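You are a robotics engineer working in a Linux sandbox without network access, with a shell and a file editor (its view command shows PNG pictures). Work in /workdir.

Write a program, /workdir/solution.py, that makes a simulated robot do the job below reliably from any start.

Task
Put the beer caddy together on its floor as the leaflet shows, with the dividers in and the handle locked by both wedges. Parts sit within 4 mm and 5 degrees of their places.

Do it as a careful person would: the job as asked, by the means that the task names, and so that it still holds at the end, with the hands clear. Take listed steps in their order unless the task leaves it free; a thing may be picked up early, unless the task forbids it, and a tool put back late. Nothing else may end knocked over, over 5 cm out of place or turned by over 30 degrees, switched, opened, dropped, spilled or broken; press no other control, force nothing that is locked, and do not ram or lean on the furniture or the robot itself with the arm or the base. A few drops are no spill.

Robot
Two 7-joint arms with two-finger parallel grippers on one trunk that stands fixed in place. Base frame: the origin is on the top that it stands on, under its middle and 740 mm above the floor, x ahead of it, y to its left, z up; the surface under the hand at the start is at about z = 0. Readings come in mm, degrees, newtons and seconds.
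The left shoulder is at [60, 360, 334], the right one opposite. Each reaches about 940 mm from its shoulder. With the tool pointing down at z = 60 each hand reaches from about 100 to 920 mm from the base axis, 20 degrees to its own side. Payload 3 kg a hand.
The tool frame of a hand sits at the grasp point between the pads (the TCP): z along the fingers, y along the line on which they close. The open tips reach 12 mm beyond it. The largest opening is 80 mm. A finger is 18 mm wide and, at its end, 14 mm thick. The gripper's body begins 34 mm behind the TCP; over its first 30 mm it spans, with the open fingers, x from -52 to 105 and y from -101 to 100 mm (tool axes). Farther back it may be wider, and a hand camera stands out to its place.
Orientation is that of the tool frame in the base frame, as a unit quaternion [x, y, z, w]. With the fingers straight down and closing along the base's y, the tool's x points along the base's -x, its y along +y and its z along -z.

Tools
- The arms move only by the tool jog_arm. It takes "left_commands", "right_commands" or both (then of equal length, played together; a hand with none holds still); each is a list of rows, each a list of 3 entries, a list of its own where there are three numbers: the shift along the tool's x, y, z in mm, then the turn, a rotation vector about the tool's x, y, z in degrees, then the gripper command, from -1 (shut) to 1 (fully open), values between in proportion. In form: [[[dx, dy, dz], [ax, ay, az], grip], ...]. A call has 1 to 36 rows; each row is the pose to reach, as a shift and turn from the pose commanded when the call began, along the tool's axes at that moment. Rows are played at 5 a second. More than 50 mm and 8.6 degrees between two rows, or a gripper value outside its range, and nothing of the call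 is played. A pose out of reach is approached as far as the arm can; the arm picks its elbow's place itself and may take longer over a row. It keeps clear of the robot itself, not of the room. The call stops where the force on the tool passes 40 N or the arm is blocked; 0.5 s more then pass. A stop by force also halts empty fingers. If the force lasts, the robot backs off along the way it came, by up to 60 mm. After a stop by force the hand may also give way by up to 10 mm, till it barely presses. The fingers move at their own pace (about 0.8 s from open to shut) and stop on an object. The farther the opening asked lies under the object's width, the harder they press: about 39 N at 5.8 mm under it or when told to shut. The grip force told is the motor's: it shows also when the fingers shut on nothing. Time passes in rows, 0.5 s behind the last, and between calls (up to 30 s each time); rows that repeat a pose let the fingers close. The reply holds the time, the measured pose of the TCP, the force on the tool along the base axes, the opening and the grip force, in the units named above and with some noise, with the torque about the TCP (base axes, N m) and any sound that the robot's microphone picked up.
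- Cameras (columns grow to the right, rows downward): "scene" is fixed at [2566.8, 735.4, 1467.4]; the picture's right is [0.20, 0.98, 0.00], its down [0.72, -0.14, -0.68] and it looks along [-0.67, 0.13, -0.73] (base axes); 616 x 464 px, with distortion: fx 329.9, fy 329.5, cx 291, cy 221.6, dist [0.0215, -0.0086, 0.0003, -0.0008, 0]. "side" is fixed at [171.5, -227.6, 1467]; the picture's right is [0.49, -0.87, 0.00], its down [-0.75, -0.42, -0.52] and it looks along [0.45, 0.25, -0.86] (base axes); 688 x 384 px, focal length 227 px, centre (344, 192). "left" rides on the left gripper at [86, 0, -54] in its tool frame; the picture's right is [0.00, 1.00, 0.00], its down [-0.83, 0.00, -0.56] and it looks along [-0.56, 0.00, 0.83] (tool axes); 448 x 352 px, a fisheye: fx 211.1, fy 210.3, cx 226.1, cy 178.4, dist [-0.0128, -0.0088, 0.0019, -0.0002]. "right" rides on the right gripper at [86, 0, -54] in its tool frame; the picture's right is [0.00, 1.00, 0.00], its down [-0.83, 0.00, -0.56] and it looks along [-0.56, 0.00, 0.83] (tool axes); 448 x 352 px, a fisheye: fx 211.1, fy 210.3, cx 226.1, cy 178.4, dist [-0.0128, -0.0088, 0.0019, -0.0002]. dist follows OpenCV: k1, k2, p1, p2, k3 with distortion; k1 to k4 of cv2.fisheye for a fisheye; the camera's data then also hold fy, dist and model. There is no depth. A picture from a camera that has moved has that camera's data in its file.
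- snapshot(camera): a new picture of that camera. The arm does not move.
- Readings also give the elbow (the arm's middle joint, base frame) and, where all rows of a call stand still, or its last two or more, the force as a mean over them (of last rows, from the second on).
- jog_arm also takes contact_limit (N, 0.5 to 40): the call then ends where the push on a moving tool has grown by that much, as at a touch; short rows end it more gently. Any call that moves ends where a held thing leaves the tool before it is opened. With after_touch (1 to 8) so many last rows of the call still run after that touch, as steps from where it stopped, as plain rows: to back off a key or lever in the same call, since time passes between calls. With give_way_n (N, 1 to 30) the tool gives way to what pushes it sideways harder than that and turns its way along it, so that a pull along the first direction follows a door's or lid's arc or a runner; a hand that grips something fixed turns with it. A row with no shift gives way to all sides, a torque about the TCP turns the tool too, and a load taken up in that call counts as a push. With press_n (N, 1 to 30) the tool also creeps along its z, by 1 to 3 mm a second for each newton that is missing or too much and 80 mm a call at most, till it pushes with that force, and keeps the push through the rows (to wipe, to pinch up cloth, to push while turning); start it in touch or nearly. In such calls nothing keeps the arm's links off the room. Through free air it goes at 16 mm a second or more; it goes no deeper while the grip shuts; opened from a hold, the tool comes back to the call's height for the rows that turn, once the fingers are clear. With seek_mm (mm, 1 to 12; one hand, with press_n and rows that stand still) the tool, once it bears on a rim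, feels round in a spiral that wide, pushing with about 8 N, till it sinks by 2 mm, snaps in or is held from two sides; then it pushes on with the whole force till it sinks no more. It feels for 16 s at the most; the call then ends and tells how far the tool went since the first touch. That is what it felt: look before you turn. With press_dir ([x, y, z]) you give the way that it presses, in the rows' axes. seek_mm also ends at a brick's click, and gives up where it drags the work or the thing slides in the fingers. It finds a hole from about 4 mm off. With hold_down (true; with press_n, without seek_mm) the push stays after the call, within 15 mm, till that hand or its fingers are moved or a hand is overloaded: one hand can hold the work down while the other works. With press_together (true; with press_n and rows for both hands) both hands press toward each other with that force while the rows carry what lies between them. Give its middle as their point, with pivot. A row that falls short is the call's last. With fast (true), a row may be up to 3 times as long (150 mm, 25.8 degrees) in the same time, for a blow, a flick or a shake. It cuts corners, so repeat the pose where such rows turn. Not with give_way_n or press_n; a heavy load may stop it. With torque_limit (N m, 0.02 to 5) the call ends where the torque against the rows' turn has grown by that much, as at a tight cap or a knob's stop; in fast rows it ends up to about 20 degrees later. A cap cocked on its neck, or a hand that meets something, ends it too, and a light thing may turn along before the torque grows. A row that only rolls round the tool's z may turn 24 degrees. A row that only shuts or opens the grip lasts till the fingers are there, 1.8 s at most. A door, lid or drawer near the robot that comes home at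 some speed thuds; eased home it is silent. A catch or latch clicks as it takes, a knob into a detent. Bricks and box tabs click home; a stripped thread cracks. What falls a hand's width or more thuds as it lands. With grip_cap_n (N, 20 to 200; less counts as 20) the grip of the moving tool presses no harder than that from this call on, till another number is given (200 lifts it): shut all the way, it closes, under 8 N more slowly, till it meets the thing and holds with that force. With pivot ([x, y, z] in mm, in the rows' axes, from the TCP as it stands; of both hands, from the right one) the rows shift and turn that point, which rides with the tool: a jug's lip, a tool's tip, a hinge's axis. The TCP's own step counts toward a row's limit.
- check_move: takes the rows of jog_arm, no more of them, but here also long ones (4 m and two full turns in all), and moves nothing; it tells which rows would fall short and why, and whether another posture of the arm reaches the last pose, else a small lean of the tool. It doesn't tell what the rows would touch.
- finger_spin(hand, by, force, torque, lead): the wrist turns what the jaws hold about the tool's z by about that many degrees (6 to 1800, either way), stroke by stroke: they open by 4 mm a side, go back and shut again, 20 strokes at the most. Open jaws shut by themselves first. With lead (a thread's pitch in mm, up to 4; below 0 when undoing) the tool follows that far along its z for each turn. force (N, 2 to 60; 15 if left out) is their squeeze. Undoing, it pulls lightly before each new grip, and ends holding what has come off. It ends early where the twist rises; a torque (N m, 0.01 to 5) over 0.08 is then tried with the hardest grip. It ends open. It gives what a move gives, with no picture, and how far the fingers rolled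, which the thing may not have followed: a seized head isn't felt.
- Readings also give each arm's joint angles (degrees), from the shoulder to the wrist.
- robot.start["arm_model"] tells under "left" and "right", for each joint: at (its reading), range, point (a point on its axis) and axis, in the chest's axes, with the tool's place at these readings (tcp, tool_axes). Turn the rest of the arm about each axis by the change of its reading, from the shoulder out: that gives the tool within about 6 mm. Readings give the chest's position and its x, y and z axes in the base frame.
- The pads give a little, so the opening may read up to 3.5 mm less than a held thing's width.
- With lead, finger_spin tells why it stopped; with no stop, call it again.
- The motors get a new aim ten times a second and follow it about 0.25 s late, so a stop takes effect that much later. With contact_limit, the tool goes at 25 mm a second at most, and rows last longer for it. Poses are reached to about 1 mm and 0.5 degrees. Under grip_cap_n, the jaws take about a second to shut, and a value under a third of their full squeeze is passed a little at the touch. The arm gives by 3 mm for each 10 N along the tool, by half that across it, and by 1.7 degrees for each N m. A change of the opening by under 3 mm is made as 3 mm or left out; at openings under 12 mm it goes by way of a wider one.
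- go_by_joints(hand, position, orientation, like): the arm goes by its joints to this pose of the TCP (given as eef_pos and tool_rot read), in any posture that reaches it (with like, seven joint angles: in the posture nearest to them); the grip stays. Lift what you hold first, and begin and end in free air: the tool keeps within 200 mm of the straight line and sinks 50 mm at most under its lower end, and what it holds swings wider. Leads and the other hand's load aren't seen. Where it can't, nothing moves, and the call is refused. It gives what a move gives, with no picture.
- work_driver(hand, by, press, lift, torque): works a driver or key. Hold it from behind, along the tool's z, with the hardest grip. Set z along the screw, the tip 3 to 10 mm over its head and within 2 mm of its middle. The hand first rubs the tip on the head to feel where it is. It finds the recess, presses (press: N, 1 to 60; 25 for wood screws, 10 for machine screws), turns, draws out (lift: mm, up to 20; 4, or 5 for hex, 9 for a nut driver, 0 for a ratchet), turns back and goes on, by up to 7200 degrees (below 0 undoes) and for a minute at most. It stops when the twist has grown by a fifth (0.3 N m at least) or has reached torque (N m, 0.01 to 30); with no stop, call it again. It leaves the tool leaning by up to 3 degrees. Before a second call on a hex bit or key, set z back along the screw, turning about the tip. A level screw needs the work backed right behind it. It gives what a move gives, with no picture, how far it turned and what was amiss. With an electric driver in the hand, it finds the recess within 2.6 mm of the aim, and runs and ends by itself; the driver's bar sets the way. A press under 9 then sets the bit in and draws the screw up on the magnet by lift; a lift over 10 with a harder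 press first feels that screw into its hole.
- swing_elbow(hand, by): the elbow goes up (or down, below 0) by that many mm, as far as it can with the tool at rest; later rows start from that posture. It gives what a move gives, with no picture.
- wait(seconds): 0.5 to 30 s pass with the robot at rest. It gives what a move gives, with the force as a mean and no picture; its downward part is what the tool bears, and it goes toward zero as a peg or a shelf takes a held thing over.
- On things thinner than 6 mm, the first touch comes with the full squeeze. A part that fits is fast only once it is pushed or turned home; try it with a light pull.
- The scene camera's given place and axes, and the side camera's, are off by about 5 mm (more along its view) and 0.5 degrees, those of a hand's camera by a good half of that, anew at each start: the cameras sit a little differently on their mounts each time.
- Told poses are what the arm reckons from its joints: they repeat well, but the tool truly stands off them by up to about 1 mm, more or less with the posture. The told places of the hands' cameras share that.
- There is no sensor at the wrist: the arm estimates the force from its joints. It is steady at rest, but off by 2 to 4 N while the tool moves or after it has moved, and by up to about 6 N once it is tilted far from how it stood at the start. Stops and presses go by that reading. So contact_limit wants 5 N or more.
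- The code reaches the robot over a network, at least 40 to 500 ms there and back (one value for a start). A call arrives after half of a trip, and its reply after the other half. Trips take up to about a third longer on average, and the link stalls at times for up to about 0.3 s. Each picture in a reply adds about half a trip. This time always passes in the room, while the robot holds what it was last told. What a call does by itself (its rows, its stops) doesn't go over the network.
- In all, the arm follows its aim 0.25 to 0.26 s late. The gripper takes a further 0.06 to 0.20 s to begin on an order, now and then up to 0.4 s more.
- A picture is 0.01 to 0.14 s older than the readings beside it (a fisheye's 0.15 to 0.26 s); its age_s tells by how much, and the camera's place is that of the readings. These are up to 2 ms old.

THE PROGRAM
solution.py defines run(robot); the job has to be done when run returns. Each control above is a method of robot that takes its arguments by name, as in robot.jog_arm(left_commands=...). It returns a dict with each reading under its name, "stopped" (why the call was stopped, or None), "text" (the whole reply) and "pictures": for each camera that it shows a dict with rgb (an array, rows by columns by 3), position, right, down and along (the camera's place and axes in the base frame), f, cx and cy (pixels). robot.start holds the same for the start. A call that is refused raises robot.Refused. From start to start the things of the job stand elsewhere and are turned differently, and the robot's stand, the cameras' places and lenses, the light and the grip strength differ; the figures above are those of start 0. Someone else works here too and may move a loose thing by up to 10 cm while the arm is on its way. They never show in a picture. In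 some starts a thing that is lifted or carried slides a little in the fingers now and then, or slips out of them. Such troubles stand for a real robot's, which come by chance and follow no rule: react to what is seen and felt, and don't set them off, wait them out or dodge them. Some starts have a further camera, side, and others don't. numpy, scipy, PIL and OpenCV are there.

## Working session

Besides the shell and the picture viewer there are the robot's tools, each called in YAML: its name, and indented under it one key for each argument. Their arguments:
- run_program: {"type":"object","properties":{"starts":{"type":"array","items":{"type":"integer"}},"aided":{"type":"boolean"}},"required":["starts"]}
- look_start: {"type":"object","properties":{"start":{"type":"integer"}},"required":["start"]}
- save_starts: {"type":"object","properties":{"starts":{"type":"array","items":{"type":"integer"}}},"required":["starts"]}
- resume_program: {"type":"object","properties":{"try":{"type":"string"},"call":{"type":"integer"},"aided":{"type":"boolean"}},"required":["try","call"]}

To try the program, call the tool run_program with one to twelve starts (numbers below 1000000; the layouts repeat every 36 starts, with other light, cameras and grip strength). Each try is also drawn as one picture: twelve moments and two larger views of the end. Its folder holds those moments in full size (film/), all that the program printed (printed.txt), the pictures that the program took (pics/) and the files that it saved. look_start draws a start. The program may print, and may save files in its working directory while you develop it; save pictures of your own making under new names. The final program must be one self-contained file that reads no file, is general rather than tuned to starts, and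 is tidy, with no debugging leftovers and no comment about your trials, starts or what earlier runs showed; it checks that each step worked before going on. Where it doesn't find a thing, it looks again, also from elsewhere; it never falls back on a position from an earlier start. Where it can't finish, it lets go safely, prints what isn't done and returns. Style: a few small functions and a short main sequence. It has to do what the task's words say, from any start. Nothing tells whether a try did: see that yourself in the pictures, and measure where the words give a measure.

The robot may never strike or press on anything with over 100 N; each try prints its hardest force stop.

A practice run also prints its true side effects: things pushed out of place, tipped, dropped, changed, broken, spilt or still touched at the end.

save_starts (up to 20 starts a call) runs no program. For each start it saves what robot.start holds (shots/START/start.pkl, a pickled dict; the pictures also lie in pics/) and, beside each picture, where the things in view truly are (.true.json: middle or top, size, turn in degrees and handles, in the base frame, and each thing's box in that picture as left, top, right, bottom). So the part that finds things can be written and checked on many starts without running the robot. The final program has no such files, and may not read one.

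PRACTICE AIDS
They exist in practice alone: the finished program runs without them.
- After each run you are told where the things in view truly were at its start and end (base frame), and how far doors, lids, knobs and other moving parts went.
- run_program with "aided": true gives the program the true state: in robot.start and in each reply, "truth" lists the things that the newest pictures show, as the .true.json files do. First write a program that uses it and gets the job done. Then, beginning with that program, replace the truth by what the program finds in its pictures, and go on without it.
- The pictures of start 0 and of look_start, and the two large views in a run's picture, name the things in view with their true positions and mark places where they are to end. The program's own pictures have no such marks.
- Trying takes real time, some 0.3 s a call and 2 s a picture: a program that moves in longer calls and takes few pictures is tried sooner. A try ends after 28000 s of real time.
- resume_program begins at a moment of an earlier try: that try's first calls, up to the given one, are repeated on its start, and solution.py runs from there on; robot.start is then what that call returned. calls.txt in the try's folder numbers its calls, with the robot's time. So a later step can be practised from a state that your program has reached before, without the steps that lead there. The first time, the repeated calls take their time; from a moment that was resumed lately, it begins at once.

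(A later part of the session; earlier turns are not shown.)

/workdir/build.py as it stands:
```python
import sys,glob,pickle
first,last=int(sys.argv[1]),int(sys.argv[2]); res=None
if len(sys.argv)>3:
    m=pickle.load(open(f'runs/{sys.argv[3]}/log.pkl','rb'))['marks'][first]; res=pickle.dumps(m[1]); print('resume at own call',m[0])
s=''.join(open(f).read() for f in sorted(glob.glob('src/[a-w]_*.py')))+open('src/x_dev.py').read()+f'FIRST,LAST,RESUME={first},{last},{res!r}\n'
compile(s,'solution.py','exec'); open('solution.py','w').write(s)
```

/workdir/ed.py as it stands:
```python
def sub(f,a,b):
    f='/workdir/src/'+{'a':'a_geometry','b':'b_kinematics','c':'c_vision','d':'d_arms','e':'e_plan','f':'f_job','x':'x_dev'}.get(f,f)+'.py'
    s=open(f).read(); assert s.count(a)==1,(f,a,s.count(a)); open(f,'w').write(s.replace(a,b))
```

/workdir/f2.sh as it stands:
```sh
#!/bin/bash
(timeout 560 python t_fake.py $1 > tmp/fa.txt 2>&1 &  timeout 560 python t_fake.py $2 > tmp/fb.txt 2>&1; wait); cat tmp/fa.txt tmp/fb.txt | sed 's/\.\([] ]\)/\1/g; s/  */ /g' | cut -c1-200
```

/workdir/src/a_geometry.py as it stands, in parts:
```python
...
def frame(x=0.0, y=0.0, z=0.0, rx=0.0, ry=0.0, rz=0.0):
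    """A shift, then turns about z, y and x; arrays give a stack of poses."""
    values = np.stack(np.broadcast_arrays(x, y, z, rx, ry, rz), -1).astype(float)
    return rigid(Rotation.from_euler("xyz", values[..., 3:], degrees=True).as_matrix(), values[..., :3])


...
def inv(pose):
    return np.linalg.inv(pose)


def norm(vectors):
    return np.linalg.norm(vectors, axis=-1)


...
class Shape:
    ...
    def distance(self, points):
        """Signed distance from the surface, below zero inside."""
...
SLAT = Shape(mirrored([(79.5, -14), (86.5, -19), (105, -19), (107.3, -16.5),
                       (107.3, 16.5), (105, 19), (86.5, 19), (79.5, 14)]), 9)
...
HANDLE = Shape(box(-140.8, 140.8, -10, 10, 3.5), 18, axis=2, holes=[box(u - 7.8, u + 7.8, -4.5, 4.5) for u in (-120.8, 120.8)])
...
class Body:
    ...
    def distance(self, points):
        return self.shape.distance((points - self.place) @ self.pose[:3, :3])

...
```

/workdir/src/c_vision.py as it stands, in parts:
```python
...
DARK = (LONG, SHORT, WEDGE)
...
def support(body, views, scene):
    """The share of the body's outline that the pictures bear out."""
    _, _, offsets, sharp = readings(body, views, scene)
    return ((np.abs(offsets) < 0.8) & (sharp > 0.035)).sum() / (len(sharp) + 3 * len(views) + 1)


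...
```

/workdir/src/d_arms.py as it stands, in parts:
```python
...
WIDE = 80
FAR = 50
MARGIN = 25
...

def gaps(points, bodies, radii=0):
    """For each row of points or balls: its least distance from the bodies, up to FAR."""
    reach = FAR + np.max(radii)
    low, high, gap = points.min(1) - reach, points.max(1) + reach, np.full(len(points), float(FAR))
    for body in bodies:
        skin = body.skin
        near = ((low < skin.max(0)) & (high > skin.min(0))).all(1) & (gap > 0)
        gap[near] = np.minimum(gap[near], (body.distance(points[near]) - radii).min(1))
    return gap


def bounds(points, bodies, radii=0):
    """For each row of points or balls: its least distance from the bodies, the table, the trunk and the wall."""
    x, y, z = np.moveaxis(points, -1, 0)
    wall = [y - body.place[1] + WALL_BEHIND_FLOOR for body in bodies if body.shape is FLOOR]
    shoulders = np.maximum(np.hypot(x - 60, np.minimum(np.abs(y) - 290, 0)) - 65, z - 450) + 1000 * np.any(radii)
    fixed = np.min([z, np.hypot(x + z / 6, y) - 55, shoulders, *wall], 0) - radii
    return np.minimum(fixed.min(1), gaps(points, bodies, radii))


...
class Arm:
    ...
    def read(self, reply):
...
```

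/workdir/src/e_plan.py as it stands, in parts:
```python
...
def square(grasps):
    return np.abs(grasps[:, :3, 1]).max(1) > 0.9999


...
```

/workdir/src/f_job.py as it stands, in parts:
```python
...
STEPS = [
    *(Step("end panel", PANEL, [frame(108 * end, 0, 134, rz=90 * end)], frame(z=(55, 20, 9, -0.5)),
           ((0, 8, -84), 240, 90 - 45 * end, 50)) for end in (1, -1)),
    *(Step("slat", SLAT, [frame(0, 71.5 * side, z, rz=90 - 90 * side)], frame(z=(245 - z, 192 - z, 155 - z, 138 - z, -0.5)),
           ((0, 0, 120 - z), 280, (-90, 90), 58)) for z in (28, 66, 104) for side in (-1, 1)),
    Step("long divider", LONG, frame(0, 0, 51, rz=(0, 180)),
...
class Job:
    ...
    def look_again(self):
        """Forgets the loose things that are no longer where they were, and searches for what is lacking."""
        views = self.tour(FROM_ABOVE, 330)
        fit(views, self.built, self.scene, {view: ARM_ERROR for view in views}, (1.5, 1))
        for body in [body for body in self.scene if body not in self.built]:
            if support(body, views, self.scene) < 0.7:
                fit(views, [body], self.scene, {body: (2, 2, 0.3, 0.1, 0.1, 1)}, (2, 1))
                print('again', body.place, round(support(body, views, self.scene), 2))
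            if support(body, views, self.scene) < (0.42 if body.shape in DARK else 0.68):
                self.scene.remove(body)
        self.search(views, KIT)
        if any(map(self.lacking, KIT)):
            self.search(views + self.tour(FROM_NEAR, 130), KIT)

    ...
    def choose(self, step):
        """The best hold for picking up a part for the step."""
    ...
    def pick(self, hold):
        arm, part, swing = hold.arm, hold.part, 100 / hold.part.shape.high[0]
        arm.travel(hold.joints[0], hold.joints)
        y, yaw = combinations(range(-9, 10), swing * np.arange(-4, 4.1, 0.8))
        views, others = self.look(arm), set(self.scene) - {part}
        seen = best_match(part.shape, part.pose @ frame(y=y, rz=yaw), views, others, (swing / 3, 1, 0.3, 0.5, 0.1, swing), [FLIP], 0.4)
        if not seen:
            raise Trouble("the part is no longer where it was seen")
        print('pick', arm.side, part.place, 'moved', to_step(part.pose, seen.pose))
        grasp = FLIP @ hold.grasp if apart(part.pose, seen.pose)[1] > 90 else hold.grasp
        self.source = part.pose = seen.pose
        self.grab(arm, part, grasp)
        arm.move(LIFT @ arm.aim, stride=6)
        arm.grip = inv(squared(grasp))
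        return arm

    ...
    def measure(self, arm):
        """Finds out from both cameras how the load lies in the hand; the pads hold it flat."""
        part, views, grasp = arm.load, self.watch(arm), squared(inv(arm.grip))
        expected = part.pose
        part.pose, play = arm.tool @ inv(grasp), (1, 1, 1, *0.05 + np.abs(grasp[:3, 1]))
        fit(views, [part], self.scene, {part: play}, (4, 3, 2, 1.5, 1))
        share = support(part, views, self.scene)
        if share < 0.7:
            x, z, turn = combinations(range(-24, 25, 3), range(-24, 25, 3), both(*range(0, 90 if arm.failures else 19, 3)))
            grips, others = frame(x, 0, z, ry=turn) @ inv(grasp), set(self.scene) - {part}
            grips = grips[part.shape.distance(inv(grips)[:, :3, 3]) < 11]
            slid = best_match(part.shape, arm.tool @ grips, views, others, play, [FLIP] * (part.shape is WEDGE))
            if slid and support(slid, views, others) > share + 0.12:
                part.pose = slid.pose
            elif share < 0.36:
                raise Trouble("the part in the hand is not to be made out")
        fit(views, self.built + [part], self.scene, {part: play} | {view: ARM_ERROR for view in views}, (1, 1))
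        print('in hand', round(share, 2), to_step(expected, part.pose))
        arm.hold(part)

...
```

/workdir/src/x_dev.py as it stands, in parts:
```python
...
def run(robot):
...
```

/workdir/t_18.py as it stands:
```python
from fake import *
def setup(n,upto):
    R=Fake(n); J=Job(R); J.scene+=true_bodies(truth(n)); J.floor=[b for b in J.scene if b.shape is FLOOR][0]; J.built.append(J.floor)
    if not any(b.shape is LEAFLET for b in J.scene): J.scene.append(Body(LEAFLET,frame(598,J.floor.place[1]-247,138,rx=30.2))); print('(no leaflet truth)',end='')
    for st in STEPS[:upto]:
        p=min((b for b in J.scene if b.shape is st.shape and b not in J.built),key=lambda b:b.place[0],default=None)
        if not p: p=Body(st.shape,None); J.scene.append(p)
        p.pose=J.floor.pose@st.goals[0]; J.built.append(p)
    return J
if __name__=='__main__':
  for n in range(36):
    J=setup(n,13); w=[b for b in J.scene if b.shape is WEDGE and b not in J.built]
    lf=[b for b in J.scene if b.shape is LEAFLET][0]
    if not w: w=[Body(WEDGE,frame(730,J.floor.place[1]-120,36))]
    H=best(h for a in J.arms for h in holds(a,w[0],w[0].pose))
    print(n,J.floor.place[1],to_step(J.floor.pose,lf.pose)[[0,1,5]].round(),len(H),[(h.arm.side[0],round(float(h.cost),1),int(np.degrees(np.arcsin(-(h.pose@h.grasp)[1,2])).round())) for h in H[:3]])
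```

```bash
cd /workdir && python - <<'E'
from ed import sub
sub('f','''        if not seen:
''','''        if not seen or norm(seen.place - part.place) > 6 and not arm.failures:
''')
sub('f','''            grips, others = frame(x, 0, z, ry=turn) @ inv(grasp), set(self.scene) - {part}
            grips = grips[part.shape.distance(inv(grips)[:, :3, 3]) < 11]
''','''            grips = np.r_[frame(x, 0, z, ry=turn) @ inv(grasp), inv(grasp) @ frame(x=range(-100, 101, 2))]
            grips, others = grips[part.shape.distance(inv(grips)[:, :3, 3]) < 11], set(self.scene) - {part}
''')
sub('f','''            if support(body, views, self.scene) < 0.7:
''','''            if support(body, views, self.scene) < 0.8:
''')
sub('f','(0.42 if body.shape in DARK else 0.68)','(0.78 if body.shape in (SLAT, HANDLE) else 0.4)')
E
./f2.sh 12 18 | grep -v "end panel"; python build.py 0 14
```

```text
===== 12
-1 handle pick [374 32] l c7.0 u105 lean[0 0] cam[ 1 -0] | eye 300 az-90 sl55 | put l c0.4 u-105 lean[0 0] cam[-1 0] | 21s robot 35
2 slat pick [ 338 -110] r c3.9 u0 lean[ 0 16] cam[ 0 -1] | eye 336 az70 sl58 | put r c1.5 u-0 lean[16 -0] cam[-1 0] | 35s robot 136
3 slat pick [ 376 -110] r c5.0 u-64 lean[0 8] cam[ 0 -1] | eye 240 az102 sl54 | eye 336 az-90 sl58 | put l c0.7 u-29 lean[0 0] cam[ 1 -0] | 25s robot 191
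4 slat pick [ 744 -110] l c5.1 u-64 lean[-0 8] cam[-0 1] | eye 240 az-102 sl54 | eye 336 az90 sl58 | put r c0.9 u0 lean[16 0] cam[-1 -0] | 21s robot 244
5 slat pick [ 782 -110] l c8.5 u-95 lean[-0 16] cam[-0 1] | eye 240 az-135 sl90 | eye 336 az90 sl58 | put r c1.2 u0 lean[16 0] cam[-1 -0] | 23s robot 303
6 slat pick [ 820 -110] r c9.5 u95 lean[ 0 -35] cam[-0 1] | eye 240 az135 sl90 | eye 336 az-50 sl58 | put l c1.4 u29 lean[8 0] cam[ 1 -0] | 25s robot 357
7 slat pick [ 300 -110] r c8.2 u-95 lean[-0 35] cam[ 0 -1] | eye 240 az135 sl90 | eye 336 az-90 sl58 | put l c0.4 u0 lean[8 0] cam[-1 0] | 15s robot 413
8 long divider pick [ 225 -120] l c5.7 u18 lean[-0 -8] cam[-0 1] | eye 336 az-90 sl45 | put l c2.0 u18 lean[8 0] cam[-1 -0] | 11s robot 447
9 short divider pick [ 875 -130] r c5.1 u55 lean[ -5 -28] cam[ 0 -1] | eye 280 az130 sl50 | put r c0.8 u-55 lean[ -0 -28] cam[-0 -1] | 8s robot 484
10 short divider pick [ 921 -130] r c14.8 u55 lean[-23 -34] cam[ 0 -1] | eye 420 az50 sl50 | put r c7.9 u-55 lean[-0 34] cam[-0 1] | 7s robot 525
11 handle pick [550 29] l c8.9 u-129 lean[-0 0] cam[ 1 -0] | eye 240 az-40 sl65 | put l c2.0 u-129 lean[0 0] cam[1 0] | eye 200 az-100 sl65 | eye 190 az125 sl55 | eye 190 az-55 sl55 | 11s robot 577
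12 wedge pick [ 390 -285] l c1.0 u0 lean[-0 -8] cam[0 1] | eye 285 az-120 sl65 | put l c0.3 u0 lean[-0 -8] cam[0 1] | eye 190 az125 sl55 | eye 190 az-55 sl55 | 9s robot 623
13 wedge pick [ 730 -285] r c1.5 u0 lean[ -0 -19] cam[0 1] | eye 228 az80 sl80 | put r c0.4 u0 lean[ 0 -19] cam[-0 1] | eye 190 az125 sl55 | eye 190 az-55 sl55 | 2s robot 674
===== 18
-1 handle pick [ 553 -117] r c4.2 u20 lean[0 0] cam[ 1 -0] | eye 300 az70 sl55 | put r c0.4 u-20 lean[ 0 -0] cam[ 1 -0] | 14s robot 31
2 slat pick [ 338 -210] r c4.2 u0 lean[ 0 16] cam[ 0 -1] | eye 336 az70 sl58 | put r c1.4 u-0 lean[16 -0] cam[-1 0] | 37s robot 135
3 slat pick [ 376 -210] r c5.0 u-64 lean[ 0 16] cam[ 0 -1] | eye 240 az135 sl88 | eye 336 az-90 sl58 | put l c0.6 u-29 lean[0 0] cam[ 1 -0] | 25s robot 194
4 slat pick [ 271 -195] l c8.4 u-95 lean[-1 16] cam[-0 1] | eye 240 az-135 sl88 | eye 336 az90 sl58 | put r c0.9 u0 lean[16 0] cam[-1 -0] | 33s robot 251
5 slat pick [ 744 -210] r c5.2 u-64 lean[0 8] cam[ 0 -1] | eye 240 az134 sl87 | eye 336 az-90 sl58 | put l c0.9 u0 lean[-16 0] cam[ 1 -0] | 16s robot 309
6 slat pick [ 782 -210] r c9.6 u-64 lean[ 0 16] cam[ 0 -1] | eye 240 az168 sl120 | eye 240 az-150 sl92 | eye 336 az90 sl58 | put r c0.9 u-0 lean[16 -0] cam[-1 -0] | 50s robot 398
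7 slat pick [ 820 -210] r c7.5 u-95 lean[ 0 -8] cam[ 0 -1] | eye 240 az66 sl35 | eye 336 az-90 sl58 | put l c0.4 u-0 lean[ 8 -0] cam[-1 0] | 8s robot 460
8 long divider pick [ 225 -220] l c8.9 u-52 lean[ 0 -8] cam[ 0 -1] | eye 336 az-90 sl45 | put l c3.7 u-52 lean[ 8 -0] cam[1 0] | 15s robot 499
9 short divider pick [ 875 -230] r c4.7 u55 lean[ -6 -20] cam[ 0 -1] | eye 280 az110 sl50 | put r c0.7 u-55 lean[ -0 -20] cam[-0 -1] | 9s robot 538
10 short divider pick [ 921 -230] r c14.7 u55 lean[-23 -34] cam[ 0 -1] | eye 420 az70 sl65 | put r c8.0 u-55 lean[-0 34] cam[-0 1] | 5s robot 579
11 handle pick [550 -71] l c8.4 u105 lean[-0 -0] cam[-1 0] | eye 300 az-100 sl65 | put l c2.0 u-105 lean[ 0 -0] cam[ 1 -0] | eye 240 az-120 sl65 | eye 190 az125 sl55 | eye 190 az-55 sl55 | 10s robot 6
12 wedge pick [ 390 -385] r c1.8 u0 lean[-0 -8] cam[0 1] | eye 228 az120 sl80 | put r c0.4 u0 lean[-0 -8] cam[0 1] | eye 228 az125 sl70 | eye 190 az-55 sl55 | 4s robot 689
13 wedge pick [ 730 -385] r c1.3 u0 lean[ -0 -19] cam[0 1] | eye 228 az80 sl80 | put r c0.4 u0 lean[ 0 -19] cam[-0 1] | eye 190 az125 sl55 | eye 190 az-55 sl55 | 2s robot 742
```

```bash
cd /workdir && python - <<'E'
from ed import sub
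sub('e','''        screening = 15 * (arm.sign * tools[:, 0, 1, 2] - 0.15).clip(0)
        costs = np.where(behind & (square(poses) | bool(choice)), costs + screening, np.inf)
''','''        in_sight = arm.sign * tools[:, 0, 1, 2] < (0.45 if choice else 0.3)
        costs = np.where(behind & in_sight & (square(poses) | bool(choice)), costs, np.inf)
''')
E
cat > t_p.py <<'E'
from t_18 import *
import cProfile,pstats
J=setup(12,2)
cProfile.run('J.choose(STEPS[2])','tmp/prof')
pstats.Stats('tmp/prof').sort_stats('cumtime').print_stats(14)
E
python t_p.py | tail -20 | cut -c1-150
```

```text
   Ordered by: cumulative time
   List reduced from 227 to 14 due to restriction <14>

   ncalls  tottime  percall  cumtime  percall filename:lineno(function)
        1    0.000    0.000   17.890   17.890 {built-in method builtins.exec}
        1    0.000    0.000   17.890   17.890 <string>:1(<module>)
        1    0.000    0.000   17.890   17.890 /workdir/src/f_job.py:131(choose)
 4646/435    0.005    0.000   17.549    0.040 {built-in method builtins.sorted}
       13    0.000    0.000   17.549    1.350 /workdir/src/f_job.py:48(best)
       14    0.021    0.001   17.541    1.253 /workdir/src/e_plan.py:56(holds)
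      527    0.005    0.000   15.994    0.030 /workdir/src/f_job.py:137(<genexpr>)
      118    0.650    0.006   14.061    0.119 /workdir/src/d_arms.py:14(gaps)
       42    0.906    0.022   13.411    0.319 /workdir/src/d_arms.py:25(bounds)
     1016    1.480    0.001   11.549    0.011 /workdir/src/a_geometry.py:219(distance)
     1022    5.584    0.005   10.068    0.010 /workdir/src/a_geometry.py:123(distance)
       14    0.004    0.000    8.819    0.630 /workdir/src/d_arms.py:34(clearance)
    12910    3.834    0.000    3.834    0.000 {method 'reduce' of 'numpy.ufunc' objects}
     2225    0.009    0.000    2.404    0.001 /workdir/src/a_geometry.py:72(norm)
```

```bash
cd /workdir && python - <<'E'
from ed import sub
s=open('src/d_arms.py').read(); a=s.index('def gaps('); b=s.index('def bounds(')
s=s[:a]+'''def gaps(points, bodies, radii=0):
    """For each row of points or balls: its least distance from the bodies, as far as that is below FAR."""
    reach, axes = FAR + np.max(radii), points.reshape(-1, 3).T.astype(np.float32, order="C")
    gap = np.full(axes.shape[1], float(reach))
    for body in bodies:
        skin = body.skin.T.astype(np.float32, order="C")
        near = np.flatnonzero(((axes > (skin - reach).min(1, keepdims=True)) & (axes < (skin + reach).max(1, keepdims=True))).all(0))
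        if len(near):
            gap[near] = np.minimum(gap[near], body.distance(axes[:, near].T))
    return (gap.reshape(points.shape[:2]) - radii).min(1)


'''+s[b:]
open('src/d_arms.py','w').write(s.replace('FAR = 50','FAR = 35').replace('FAR + np.max(radii), axes','FAR + np.max(radii), axes').replace('reach, axes = FAR + np.max(radii),','reach, axes = FAR + float(np.max(radii)),').replace('float(reach))','reach)'))
sub('a','''    return np.linalg.norm(vectors, axis=-1)''','''    return np.sqrt(np.einsum("...k,...k", vectors, vectors))''')
E
python t_p.py | tail -18 | cut -c1-150; ./f2.sh 26 10 | grep -v "end panel"
```

```text
   ncalls  tottime  percall  cumtime  percall filename:lineno(function)
        1    0.000    0.000    6.898    6.898 {built-in method builtins.exec}
        1    0.000    0.000    6.898    6.898 <string>:1(<module>)
        1    0.000    0.000    6.898    6.898 /workdir/src/f_job.py:131(choose)
 4270/419    0.005    0.000    6.671    0.016 {built-in method builtins.sorted}
       13    0.000    0.000    6.670    0.513 /workdir/src/f_job.py:48(best)
       14    0.020    0.001    6.654    0.475 /workdir/src/e_plan.py:56(holds)
      527    0.012    0.000    6.023    0.011 /workdir/src/f_job.py:137(<genexpr>)
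       42    0.977    0.023    3.401    0.081 /workdir/src/d_arms.py:26(bounds)
      118    0.987    0.008    2.720    0.023 /workdir/src/d_arms.py:14(gaps)
       14    0.010    0.001    1.960    0.140 /workdir/src/d_arms.py:35(clearance)
       42    0.486    0.012    1.861    0.044 /workdir/src/b_kinematics.py:29(solve)
       14    0.002    0.000    1.245    0.089 /workdir/src/b_kinematics.py:51(postures)
      640    0.158    0.000    1.172    0.002 /workdir/src/a_geometry.py:219(distance)
      646    0.687    0.001    1.014    0.002 /workdir/src/a_geometry.py:123(distance)


===== 26
-1 handle pick [580 -73] r c4.2 u20 lean[-0 -0] cam[-1 0] | eye 300 az70 sl55 | put r c0.4 u-20 lean[0 0] cam[-1 0] | 5s robot 30
2 slat pick [ 338 -160] r c4.0 u0 lean[ 0 16] cam[ 0 -1] | eye 336 az70 sl58 | put r c1.4 u-0 lean[16 -0] cam[-1 0] | 16s robot 132
3 slat pick [ 376 -160] r c4.9 u-64 lean[0 8] cam[ 0 -1] | eye 240 az102 sl54 | eye 336 az-90 sl58 | put l c0.6 u-29 lean[0 0] cam[ 1 -0] | 14s robot 187
4 slat pick [ 744 -160] l c6.0 u-64 lean[-0 16] cam[-0 1] | eye 240 az-102 sl55 | eye 336 az90 sl58 | put r c0.9 u0 lean[16 0] cam[-1 -0] | 13s robot 241
5 slat pick [ 782 -160] r c5.9 u-64 lean[ 0 16] cam[ 0 -1] | eye 240 az135 sl88 | eye 336 az-90 sl58 | put l c0.9 u0 lean[-16 0] cam[ 1 -0] | 8s robot 298
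6 slat pick [ 300 -160] l c9.8 u-95 lean[-0 35] cam[-0 1] | eye 240 az-135 sl90 | eye 336 az90 sl58 | put r c0.9 u0 lean[16 0] cam[-1 -0] | 9s robot 354
7 slat pick [ 820 -160] r c8.1 u95 lean[ 0 -35] cam[ 0 -1] | eye 240 az170 sl106 | eye 336 az-90 sl58 | put l c0.4 u-0 lean[ 8 -0] cam[-1 -0] | 6s robot 413
8 long divider pick [ 225 -170] l c6.5 u-18 lean[0 8] cam[ 0 -1] | eye 336 az-90 sl45 | put l c2.5 u18 lean[ 8 -0] cam[-1 0] | 7s robot 455
9 short divider pick [ 875 -180] r c4.7 u55 lean[ -6 -20] cam[-0 1] | eye 280 az130 sl50 | put r c0.8 u-55 lean[ -0 -20] cam[0 1] | 6s robot 496
10 short divider pick [ 921 -180] r c14.6 u55 lean[-23 -34] cam[ 0 -1] | eye 240 az38 sl70 | eye 280 az-50 sl50 | put l c0.7 u-55 lean[ 0 20] cam[0 1] | 4s robot 552
11 handle pick [550 -21] l c8.9 u-129 lean[-0 -0] cam[ 1 -0] | eye 240 az-40 sl65 | put l c2.0 u-129 lean[0 0] cam[1 0] | eye 200 az-100 sl65 | eye 190 az125 sl55 | eye 190 az-55 sl55 | 3s robot 599
12 wedge pick [ 390 -335] l c1.2 u0 lean[-0 -4] cam[0 1] | eye 285 az-120 sl65 | put l c0.3 u0 lean[-0 -4] cam[0 1] | eye 190 az125 sl55 | eye 190 az-55 sl55 | 2s robot 647
13 wedge pick [ 730 -335] r c1.4 u0 lean[ -0 -12] cam[0 1] | eye 228 az80 sl80 | put r c0.4 u0 lean[ 0 -12] cam[-0 1] | eye 190 az125 sl55 | eye 190 az-55 sl55 | 1s robot 701
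===== 10
-1 handle pick [574 22] r c4.2 u20 lean[0 0] cam[ 1 -0] | eye 300 az70 sl55 | put r c0.4 u-20 lean[ 0 -0] cam[ 1 -0] | 4s robot 31
2 slat pick [ 338 -110] r c3.9 u0 lean[ 0 16] cam[ 0 -1] | eye 336 az70 sl58 | put r c1.5 u-0 lean[16 -0] cam[-1 0] | 14s robot 134
3 slat pick [ 376 -110] r c4.9 u-64 lean[0 8] cam[ 0 -1] | eye 240 az102 sl54 | eye 336 az-90 sl58 | put l c0.7 u-29 lean[0 0] cam[ 1 -0] | 10s robot 189
4 slat pick [ 744 -110] l c5.1 u-64 lean[-0 8] cam[-0 1] | eye 240 az-102 sl54 | eye 336 az90 sl58 | put r c0.9 u0 lean[16 0] cam[-1 -0] | 9s robot 242
5 slat pick [ 782 -110] l c8.5 u-95 lean[-0 16] cam[-0 1] | eye 240 az-135 sl90 | eye 336 az90 sl58 | put r c1.2 u0 lean[16 0] cam[-1 -0] | 9s robot 301
6 slat pick [ 267 -149] l c8.3 u95 lean[ -2 -16] cam[0 1] | eye 240 az-118 sl48 | eye 336 az90 sl58 | put r c0.8 u-0 lean[-16 -0] cam[1 0] | 8s robot 360
7 slat pick [ 820 -110] r c8.1 u95 lean[ 0 -35] cam[-0 1] | eye 240 az21 sl93 | eye 336 az-90 sl58 | put l c0.4 u0 lean[ 8 -0] cam[-1 -0] | 5s robot 424
8 long divider pick [ 225 -120] l c5.8 u18 lean[-0 -8] cam[-0 1] | eye 336 az-90 sl45 | put l c2.0 u18 lean[8 0] cam[-1 -0] | 8s robot 459
9 short divider pick [ 875 -130] r c5.1 u55 lean[ -5 -28] cam[ 0 -1] | eye 280 az130 sl50 | put r c0.8 u-55 lean[ -0 -28] cam[-0 -1] | 5s robot 496
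10 short divider pick [ 921 -130] r c14.8 u55 lean[-23 -34] cam[ 0 -1] | eye 240 az38 sl70 | eye 280 az-50 sl50 | put l c0.7 u-55 lean[-0 20] cam[-0 1] | 4s robot 549
11 handle pick [550 29] l c8.9 u-129 lean[-0 -0] cam[ 1 -0] | eye 240 az-40 sl65 | put l c2.0 u-129 lean[0 0] cam[1 0] | eye 200 az-100 sl65 | eye 190 az125 sl55 | eye 190 az-55 sl55 | 3s robot 597
12 wedge pick [ 390 -285] l c1.0 u0 lean[-0 -8] cam[0 1] | eye 285 az-120 sl65 | put l c0.3 u0 lean[-0 -8] cam[0 1] | eye 190 az125 sl55 | eye 190 az-55 sl55 | 4s robot 643
13 wedge pick [ 730 -285] r c1.6 u0 lean[ -0 -16] cam[0 1] | eye 228 az80 sl80 | put r c0.4 u-0 lean[ -0 -16] cam[-0 1] | eye 190 az125 sl55 | eye 190 az-55 sl55 | 2s robot 696
```

```bash
cd /workdir && python build.py 0 14 && df -h /workdir | tail -1 && du -sh runs
```

```text
/dev/vda        252G  3.6G   78G   5% /
2.0G	runs
```

run_program:
  starts: [16,17,54,19,22,62]

```text
start 16: the program ran to its end; ended at 1541 s after 862 calls; force stops 0; side effects: none; picture: runs/019_start16/film.png
truly, at the start (base frame, mm): end panel middle [850.0, -300.0, 145.0], turned 90.0 degrees; side slat middle [820.0, -110.0, 23.0], turned -90.0 degrees; side slat middle [782.0, -110.0, 23.0], turned -90.0 degrees; side slat middle [744.0, -110.0, 23.0], turned -90.0 degrees; short divider middle [875.0, -130.0, 49.0], turned -90.0 degrees; walnut wedge middle [730.0, -285.0, 36.0], turned 0.0 degrees; end panel middle [270.0, -300.0, 145.0], turned 90.0 degrees; side slat middle [376.0, -110.0, 23.0], turned -90.0 degrees; side slat middle [338.0, -110.0, 23.0], turned -90.0 degrees; side slat middle [300.0, -110.0, 23.0], turned -90.0 degrees; short divider middle [921.0, -130.0, 49.0], turned -90.0 degrees; walnut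 wedge middle [390.0, -285.0, 36.0], turned -180.0 degrees; long divider middle [225.0, -120.0, 52.0], turned -90.0 degrees; handle bar middle [779.0, 29.0, 9.0], turned 177.0 degrees; caddy leaflet middle [558.0, -435.0, 133.0], turned -179.0 degrees; caddy floor middle [560.0, -165.0, 9.0], turned 180.0 degrees
truly, at the end (base frame, mm): end panel middle [668.0, -165.0, 143.0], turned -180.0 degrees; side slat middle [561.0, -94.0, 113.0], turned 0.0 degrees; side slat middle [560.0, -94.0, 75.0], turned -180.0 degrees; side slat middle [560.0, -237.0, 75.0], turned 0.0 degrees; short divider middle [875.0, -130.0, 49.0], turned -90.0 degrees; end panel middle [452.0, -165.0, 143.0], turned 0.0 degrees; side slat middle [561.0, -93.0, 37.0], turned 180.0 degrees; side slat middle [560.0, -237.0, 37.0], turned -180.0 degrees; side slat middle [561.0, -236.0, 113.0], turned 0.0 degrees; short divider middle [921.0, -130.0, 49.0], turned -90.0 degrees; long divider middle [560.0, -156.0, 59.0], turned 0.0 degrees; handle bar middle [550.0, 28.0, 9.0], turned 0.0 degrees
.42
[0.16, 0.14, 0.13] [0.1, 0.1, 0.1] TROUBLE no long divider is in sight
again [ 874.6 -130.3   48.8] 0.77
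again [ 921.2 -130.2   48.9] 0.74
again [ 390.2 -283.0   35.8] 0.69
again [ 732.8 -284.7   35.8] 0.35
[0.11, 0.11, 0.11] [0.19, 0.18, 0.14] [0.14, 0.11, 0.1] [0.21, 0.12, 0.1] TROUBLE no long divider is in sight
Stopped because no long divider is in sight. Not done: long divider, short divider, short divider, handle, wedge, wedge.
cpu 459 
--------------------------------------------------------------------------------------------------------------------------------------------------------------------------------------------------------------------------------------------------------------------------------------------------------------------------------------------------------------------------------------------------------------------------------------------------------------------------------------------------------------------------------------------------------------------------------------------------------------------------------------------------------------------------------------------------------------------------------------------------------------------------------------------------------------------------------------------------------------------------------------------------------------------------------------------------------------------------------------------------------------------------------------------------------------------------------------------------------------------------------------------------------------------------------------------------------------------------------------------------------------------------------------------------------------------------------------------------------------------------------------------------------------------------------------------------------------------------------------------------------------------------------------------------------------------------------------------------------------------------------------------------------------------------------------------------------------------------------------------------------------------------------------------------------------------------------------------------------------------------------------------------------------------------------------------------------------------------------------------------------------------------------------------------------------------------------------------------------------------------------

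start 17: the program ran to its end; ended at 2322 s after 1104 calls; force stops 0; side effects: none; picture: runs/019_start17/film.png
truly, at the start (base frame, mm): end panel middle [850.0, -300.0, 145.0], turned 90.0 degrees; side slat middle [820.0, -110.0, 23.0], turned -90.0 degrees; side slat middle [782.0, -110.0, 23.0], turned -90.0 degrees; side slat middle [744.0, -110.0, 23.0], turned -90.0 degrees; short divider middle [875.0, -130.0, 49.0], turned -90.0 degrees; walnut wedge middle [730.0, -285.0, 36.0], turned 0.0 degrees; end panel middle [270.0, -300.0, 145.0], turned 90.0 degrees; side slat middle [376.0, -110.0, 23.0], turned -90.0 degrees; side slat middle [338.0, -110.0, 23.0], turned -90.0 degrees; side slat middle [300.0, -110.0, 23.0], turned -90.0 degrees; short divider middle [921.0, -130.0, 49.0], turned -90.0 degrees; walnut wedge middle [390.0, -285.0, 36.0], turned -180.0 degrees; long divider middle [225.0, -120.0, 52.0], turned -90.0 degrees; handle bar middle [510.0, 23.0, 9.0], turned -180.0 degrees; caddy leaflet middle [471.0, -437.0, 133.0], turned 176.0 degrees; caddy floor middle [560.0, -165.0, 9.0], turned 180.0 degrees
truly, at the end (base frame, mm): end panel middle [668.0, -165.0, 143.0], turned -180.0 degrees; side slat middle [560.0, -237.0, 113.0], turned 0.0 degrees; side slat middle [560.0, -94.0, 75.0], turned -180.0 degrees; side slat middle [560.0, -237.0, 75.0], turned 0.0 degrees; short divider middle [594.0, -165.0, 63.0], turned -90.0 degrees; walnut wedge middle [685.0, -165.0, 262.0], turned 0.0 degrees; end panel middle [451.0, -165.0, 143.0], turned 0.0 degrees; side slat middle [560.0, -94.0, 37.0], turned 0.0 degrees; side slat middle [560.0, -237.0, 37.0], turned 180.0 degrees; side slat middle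 [560.0, -93.0, 113.0], turned -180.0 degrees; short divider middle [525.0, -165.0, 63.0], turned -90.0 degrees; walnut wedge middle [433.0, -165.0, 262.0], turned -180.0 degrees; long divider middle [560.0, -165.0, 60.0], turned -180.0 degrees; handle bar middle [559.0, -165.0, 252.0], turned -180.0 degrees
 hand 0.54 [ 0.1 -0.2  0.2  0.1  0.0 -0.0]
stop [ 1.5  0.0 14.0] nudge [0.0 0.0 0.0] True [0.2 0.9 1.0] lag 0.5 sway [ 0.0 -0.6] off [ 0.6 -0.8  0.5 -0.2 -0.0  0.1]
placed [ 1.1 -0.0  1.2 -0.1 -2.4 -0.0] 0.65 [ 0.0 -1.1]
  #1090 stopped in row 13 (right hand): the force on the tool changed by as much as was asked; the commanded pose now lies on the row's line, as far along as the tool got
pressed [0.8 1.0 3.2] 0.0
centre -0.7 [-1.1  0.6]
cpu 535 
-------------------------------------------------------------------------------------------------------------------------------------------------------------------------------------------------------------------------------------------------------------------------------------------------------------------------------------------------------------------------------------------------------------------------------------------------------------------------------------------------------------------------------------------------------------------------------------------------------------------------------------------------------------------------------------------------------------------------------------------------------------------------------------------------------------------------------------------------------------------------------------------------------------------------------------------------------------------------------------------------------------------------------------------------------------------------------------------------------------------------------------------------------------------------------------------------------------------------------------------------------------------------------------------------------------------------------------------------------------------------------------------------------------------------------------------------------------------------------------------------------------------------------------------------------------------------------------------------------------------------------------------------------------------------------------------------------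-------------------------------------------------------------------------------------------------------------------------------------------------------------------------------------------------------------------------------------------------------------------------------------------------------------------------------------------------------------------------------------------------------------------------

start 54: the program ran to its end; ended at 1760 s after 994 calls; force stops 0; side effects: none; picture: runs/019_start54/film.png
truly, at the start (base frame, mm): end panel middle [850.0, -400.0, 145.0], turned 90.0 degrees; side slat middle [820.0, -210.0, 23.0], turned -90.0 degrees; side slat middle [782.0, -210.0, 23.0], turned -90.0 degrees; side slat middle [744.0, -210.0, 23.0], turned -90.0 degrees; short divider middle [875.0, -230.0, 49.0], turned -90.0 degrees; walnut wedge middle [730.0, -385.0, 36.0], turned 0.0 degrees; end panel middle [270.0, -400.0, 145.0], turned 90.0 degrees; side slat middle [376.0, -210.0, 23.0], turned -90.0 degrees; side slat middle [338.0, -210.0, 23.0], turned -90.0 degrees; side slat middle [271.0, -195.0, 19.0], turned -86.0 degrees; short divider middle [921.0, -230.0, 49.0], turned -90.0 degrees; walnut wedge middle [390.0, -385.0, 36.0], turned -180.0 degrees; long divider middle [225.0, -220.0, 52.0], turned -90.0 degrees; handle bar middle [553.0, -117.0, 9.0], turned 165.0 degrees; caddy leaflet middle [597.0, -533.0, 133.0], turned -179.0 degrees; caddy floor middle [560.0, -265.0, 9.0], turned 180.0 degrees
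truly, at the end (base frame, mm): end panel middle [669.0, -265.0, 143.0], turned 180.0 degrees; side slat middle [561.0, -194.0, 113.0], turned 180.0 degrees; side slat middle [560.0, -337.0, 113.0], turned 0.0 degrees; side slat middle [561.0, -194.0, 75.0], turned 0.0 degrees; short divider middle [875.0, -230.0, 49.0], turned -90.0 degrees; end panel middle [452.0, -265.0, 143.0], turned 0.0 degrees; side slat middle [561.0, -194.0, 37.0], turned -180.0 degrees; side slat middle [560.0, -337.0, 37.0], turned 180.0 degrees; side slat middle [560.0, -337.0, 75.0], turned 0.0 degrees; short divider middle [921.0, -230.0, 49.0], turned -90.0 degrees; long divider middle [560.0, -257.0, 59.0], turned 0.0 degrees; handle bar middle [550.0, -70.0, 9.0], turned 180.0 degrees
 0.66
again [ 388.6 -384.6   35.7] 0.72
[0.12, 0.1, 0.09] [0.12, 0.11, 0.1] TROUBLE no long divider is in sight
again [ 874.5 -231.6   49.9] 0.7
again [ 920.4 -231.2   49.3] 0.52
again [ 729.5 -386.2   35.9] 0.69
again [ 388.5 -384.4   35.7] 0.75
[0.09, 0.09, 0.08] [0.12, 0.11, 0.11] TROUBLE no long divider is in sight
Stopped because no long divider is in sight. Not done: long divider, short divider, short divider, handle, wedge, wedge.
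cpu 504 
--------------------------------------------------------------------------------------------------------------------------------------------------------------------------------------------------------------------------------------------------------------------------------------------------------------------------------------------------------------------------------------------------------------------------------------------------------------------------------------------------------------------------------------------------------------------------------------------------------------------------------------------------------------------------------------------------------------------------------------------------------------------------------------------------------------------------------------------------------------------------------------------------------------------------------------------------------------------------------------------------------------------------------------------------------------------------------------------------------------------------------------------------------------------------------------------------------------------------------------------------------------------------------------------------------------------------------------------------------------------------------------------------------------------------------------------------------------------------------------------------------------------------------------------------------------------------------------------------------------------------------------------------------------------------------------------------------------------------------------------------------------------------------------------------------------------------------------------------------------------------------------------------------------------------------------------------------------------------------------------------------------------------------------------------------------------------------------------------------------------------------

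start 19: the program ran to its end; ended at 1439 s after 821 calls; force stops 0; side effects: none; picture: runs/019_start19/film.png
truly, at the start (base frame, mm): end panel middle [850.0, -300.0, 145.0], turned 90.0 degrees; side slat middle [820.0, -110.0, 23.0], turned -90.0 degrees; side slat middle [782.0, -110.0, 23.0], turned -90.0 degrees; side slat middle [744.0, -110.0, 23.0], turned -90.0 degrees; short divider middle [875.0, -130.0, 49.0], turned -90.0 degrees; walnut wedge middle [730.0, -285.0, 36.0], turned 0.0 degrees; end panel middle [270.0, -300.0, 145.0], turned 90.0 degrees; side slat middle [376.0, -110.0, 23.0], turned -90.0 degrees; side slat middle [338.0, -110.0, 23.0], turned -90.0 degrees; side slat middle [300.0, -110.0, 23.0], turned -90.0 degrees; short divider middle [921.0, -130.0, 49.0], turned -90.0 degrees; walnut wedge middle [390.0, -285.0, 36.0], turned -180.0 degrees; long divider middle [225.0, -120.0, 52.0], turned -90.0 degrees; handle bar middle [558.0, -14.0, 9.0], turned 10.0 degrees; caddy leaflet middle [488.0, -433.0, 133.0], turned 180.0 degrees; caddy floor middle [560.0, -165.0, 9.0], turned 180.0 degrees
truly, at the end (base frame, mm): end panel middle [668.0, -165.0, 143.0], turned -180.0 degrees; side slat middle [561.0, -237.0, 113.0], turned -180.0 degrees; side slat middle [561.0, -94.0, 75.0], turned -180.0 degrees; side slat middle [561.0, -237.0, 75.0], turned 0.0 degrees; short divider middle [595.0, -165.0, 63.0], turned -90.0 degrees; walnut wedge middle [687.0, -164.0, 262.0], turned 0.0 degrees; end panel middle [452.0, -165.0, 143.0], turned 0.0 degrees; side slat middle [560.0, -94.0, 37.0], turned 0.0 degrees; side slat middle [561.0, -236.0, 37.0], turned -180.0 degrees; side slat middle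 [561.0, -94.0, 113.0], turned -180.0 degrees; short divider middle [526.0, -165.0, 63.0], turned -90.0 degrees; walnut wedge middle [435.0, -166.0, 263.0], turned -180.0 degrees; long divider middle [561.0, -165.0, 60.0], turned 180.0 degrees; handle bar middle [561.0, -165.0, 252.0], turned 0.0 degrees
 hand 0.7 [ 0.0 -0.4 -0.4 -0.6  0.0 -0.0]
stop [ 1.5  0.0 14.0] nudge [0.0 0.0 0.0] True [ 1.4 -1.1  3.6] lag -0.3 sway [0.6 0.0] off [-0.4 -0.8 -0.4 -0.7 -0.0  0.1]
placed [ 0.6  0.0  0.9 -0.6 -1.7  0.1] 0.48 [-0.6 -0.6]
  #807 stopped in row 13 (right hand): the force on the tool changed by as much as was asked; the commanded pose now lies on the row's line, as far along as the tool got
pressed [1.2 1.0 3.0] -0.3
centre 1.4 [-1.7  0.6]
cpu 404 
-----------------------------------------------------------------------------------------------------------------------------------------------------------------------------------------------------------------------------------------------------------------------------------------------------------------------------------------------------------------------------------------------------------------------------------------------------------------------------------------------------------------------------------------------------------------------------------------------------------------------------------------------------------------------------------------------------------------------------------------------------------------------------------------------------------------------------------------------------------------------------------------------------------------------------------------------------------------------------------------------------------------------------------------------------------------------------------------------------------------------------------------------------------------------------------------------------------------------------------------------------------------------------------------------------------------------------------------------------------------------------------------------------------------------------------------------------------------------------------------------------------------------------------------------------------------------------------------------------------------------------------------------------------------------------------------------------------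---------------------------------------------------------------------------------------------------------------------------------------------------------------------------------------------------------------------------------------------------------------------------------------------------------------------------------------------------------------------------------------------------------------------

start 22: the program ran to its end; ended at 1225 s after 653 calls; force stops 1, the hardest at 40 N; side effects: none; picture: runs/019_start22/film.png
truly, at the start (base frame, mm): end panel middle [850.0, -300.0, 145.0], turned 90.0 degrees; side slat middle [820.0, -110.0, 23.0], turned -90.0 degrees; side slat middle [782.0, -110.0, 23.0], turned -90.0 degrees; side slat middle [744.0, -110.0, 23.0], turned -90.0 degrees; short divider middle [875.0, -130.0, 49.0], turned -90.0 degrees; walnut wedge middle [730.0, -285.0, 36.0], turned 0.0 degrees; end panel middle [270.0, -300.0, 145.0], turned 90.0 degrees; side slat middle [376.0, -110.0, 23.0], turned -90.0 degrees; side slat middle [338.0, -110.0, 23.0], turned -90.0 degrees; side slat middle [300.0, -110.0, 23.0], turned -90.0 degrees; short divider middle [921.0, -130.0, 49.0], turned -90.0 degrees; walnut wedge middle [390.0, -285.0, 36.0], turned -180.0 degrees; long divider middle [225.0, -120.0, 52.0], turned -90.0 degrees; handle bar middle [563.0, -35.0, 9.0], turned -172.0 degrees; caddy leaflet middle [622.0, -424.0, 133.0], turned 180.0 degrees; caddy floor middle [560.0, -165.0, 9.0], turned 180.0 degrees
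truly, at the end (base frame, mm): end panel middle [668.0, -165.0, 143.0], turned 180.0 degrees; side slat middle [800.0, -114.0, 21.0], turned -89.0 degrees; side slat middle [560.0, -93.0, 75.0], turned 0.0 degrees; side slat middle [560.0, -236.0, 75.0], turned 0.0 degrees; short divider middle [875.0, -130.0, 49.0], turned -90.0 degrees; walnut wedge middle [730.0, -285.0, 36.0], turned 0.0 degrees; end panel middle [451.0, -165.0, 143.0], turned 0.0 degrees; side slat middle [561.0, -94.0, 37.0], turned 0.0 degrees; side slat middle [560.0, -237.0, 37.0], turned 180.0 degrees; side slat middle [559.0, -236.0, 113.0], turned 0.0 degrees; short divider middle [921.0, -130.0, 49.0], turned -90.0 degrees; walnut wedge middle [390.0, -285.0, 36.0], turned -180.0 degrees; long divider middle [225.0, -120.0, 52.0], turned -90.0 degrees; handle bar middle [550.0, 29.0, 9.0], turned 180.0 degrees
TROUBLE the part is no longer where it was seen
again [ 873.4 -131.4   48.1] 0.75
again [ 919.7 -130.8   48.5] 0.73
again [ 388.6 -284.6   35.7] 0.74
again [ 731.4 -285.3   35.9] 0.45
again [ 805.7 -114.5   14.5] 0.68
[0.7, 0.63, 0.63] [0.39, 0.39, 0.23] TROUBLE the part is no longer where it was seen
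Stopped because the part is no longer where it was seen. Not done: slat, long divider, short divider, short divider, handle, wedge, wedge.
cpu 304 
--------------------------------------------------------------------------------------------------------------------------------------------------------------------------------------------------------------------------------------------------------------------------------------------------------------------------------------------------------------------------------------------------------------------------------------------------------------------------------------------------------------------------------------------------------------------------------------------------------------------------------------------------------------------------------------------------------------------------------------------------------------------------------------------------------------------------------------------------------------------------------------------------------------------------------------------------------------------------------------------------------------------------------------------------------------------------------------------------------------------------------------------------------------------------------------------------------------------------------------------------------------------------------------------------------------------------------------------------------------------------------------------------------------------------------------------------------------------------------------------------------------------------------------------------------------------------------------------------------------------------------------------------------------------------------------------------------------------------------------------------------------------------------------------------------------------------------------------------------------------------------------------------------------------------------------------------------------------------------------------------------------------------------------------------------------------------------------------------------------------------------

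start 62: the program ran to its end; ended at 2061 s after 1025 calls; force stops 0; side effects: none; picture: runs/019_start62/film.png
truly, at the start (base frame, mm): end panel middle [850.0, -350.0, 145.0], turned 90.0 degrees; side slat middle [820.0, -160.0, 23.0], turned -90.0 degrees; side slat middle [782.0, -160.0, 23.0], turned -90.0 degrees; side slat middle [744.0, -160.0, 23.0], turned -90.0 degrees; short divider middle [875.0, -180.0, 49.0], turned -90.0 degrees; walnut wedge middle [730.0, -335.0, 36.0], turned 0.0 degrees; end panel middle [270.0, -350.0, 145.0], turned 90.0 degrees; side slat middle [376.0, -160.0, 23.0], turned -90.0 degrees; side slat middle [338.0, -160.0, 23.0], turned -90.0 degrees; side slat middle [300.0, -160.0, 23.0], turned -90.0 degrees; short divider middle [921.0, -180.0, 49.0], turned -90.0 degrees; walnut wedge middle [389.0, -335.0, 36.0], turned 180.0 degrees; long divider middle [225.0, -170.0, 52.0], turned -90.0 degrees; handle bar middle [580.0, -73.0, 9.0], turned 169.0 degrees; caddy leaflet middle [523.0, -474.0, 133.0], turned 180.0 degrees; caddy floor middle [560.0, -215.0, 9.0], turned 180.0 degrees
truly, at the end (base frame, mm): end panel middle [674.0, -215.0, 143.0], turned 180.0 degrees; side slat middle [565.0, -143.0, 113.0], turned 0.0 degrees; side slat middle [563.0, -143.0, 75.0], turned 180.0 degrees; side slat middle [563.0, -286.0, 75.0], turned 0.0 degrees; short divider middle [595.0, -215.0, 63.0], turned -90.0 degrees; walnut wedge middle [730.0, -335.0, 36.0], turned 0.0 degrees; end panel middle [453.0, -215.0, 143.0], turned 0.0 degrees; side slat middle [561.0, -143.0, 37.0], turned -180.0 degrees; side slat middle [561.0, -287.0, 37.0], turned -180.0 degrees; side slat middle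 [564.0, -287.0, 113.0], turned 0.0 degrees; short divider middle [526.0, -215.0, 63.0], turned -90.0 degrees; long divider middle [561.0, -215.0, 60.0], turned -180.0 degrees; handle bar middle [551.0, -20.0, 9.0], turned 180.0 degrees
.2 -3.9  0.2  1.6 -0.1]
TROUBLE the part does not go in
in hand 0.8 [ 1.4 -0.6  2.2  0.0  0.1  0.0]
TROUBLE there is no clear way for the right arm
[0.64, 0.62, 0.62] in hand 0.64 [ 0.8 -0.5 -1.5  0.0 -0.2 -0.0]
TROUBLE there is no clear way for the right arm
in hand 0.83 [-0.9  0.3  0.7  0.0  0.2 -0.0]
TROUBLE there is no clear way for the right arm
Stopped because there is no clear way for the right arm. Not done: handle, wedge, wedge.
cpu 525 
--------------------------------------------------------------------------------------------------------------------------------------------------------------------------------------------------------------------------------------------------------------------------------------------------------------------------------------------------------------------------------------------------------------------------------------------------------------------------------------------------------------------------------------------------------------------------------------------------------------------------------------------------------------------------------------------------------------------------------------------------------------------------------------------------------------------------------------------------------------------------------------------------------------------------------------------------------------------------------------------------------------------------------------------------------------------------------------------------------------------------------------------------------------------------------------------------------------------------------------------------------------------------------------------------------------------------------------------------------------------------------------------------------------------------------------------------------------------------------------------------------------------------------------------------------------------------------------------------------------------------------------------------------------------------------------------------------------------------------------------------------------------------------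------------------------------------------------------------------------------------------------------------------------------------------------------------------------------------------------------------------------------------------------------------------------------------------------------------------------------------------------
```

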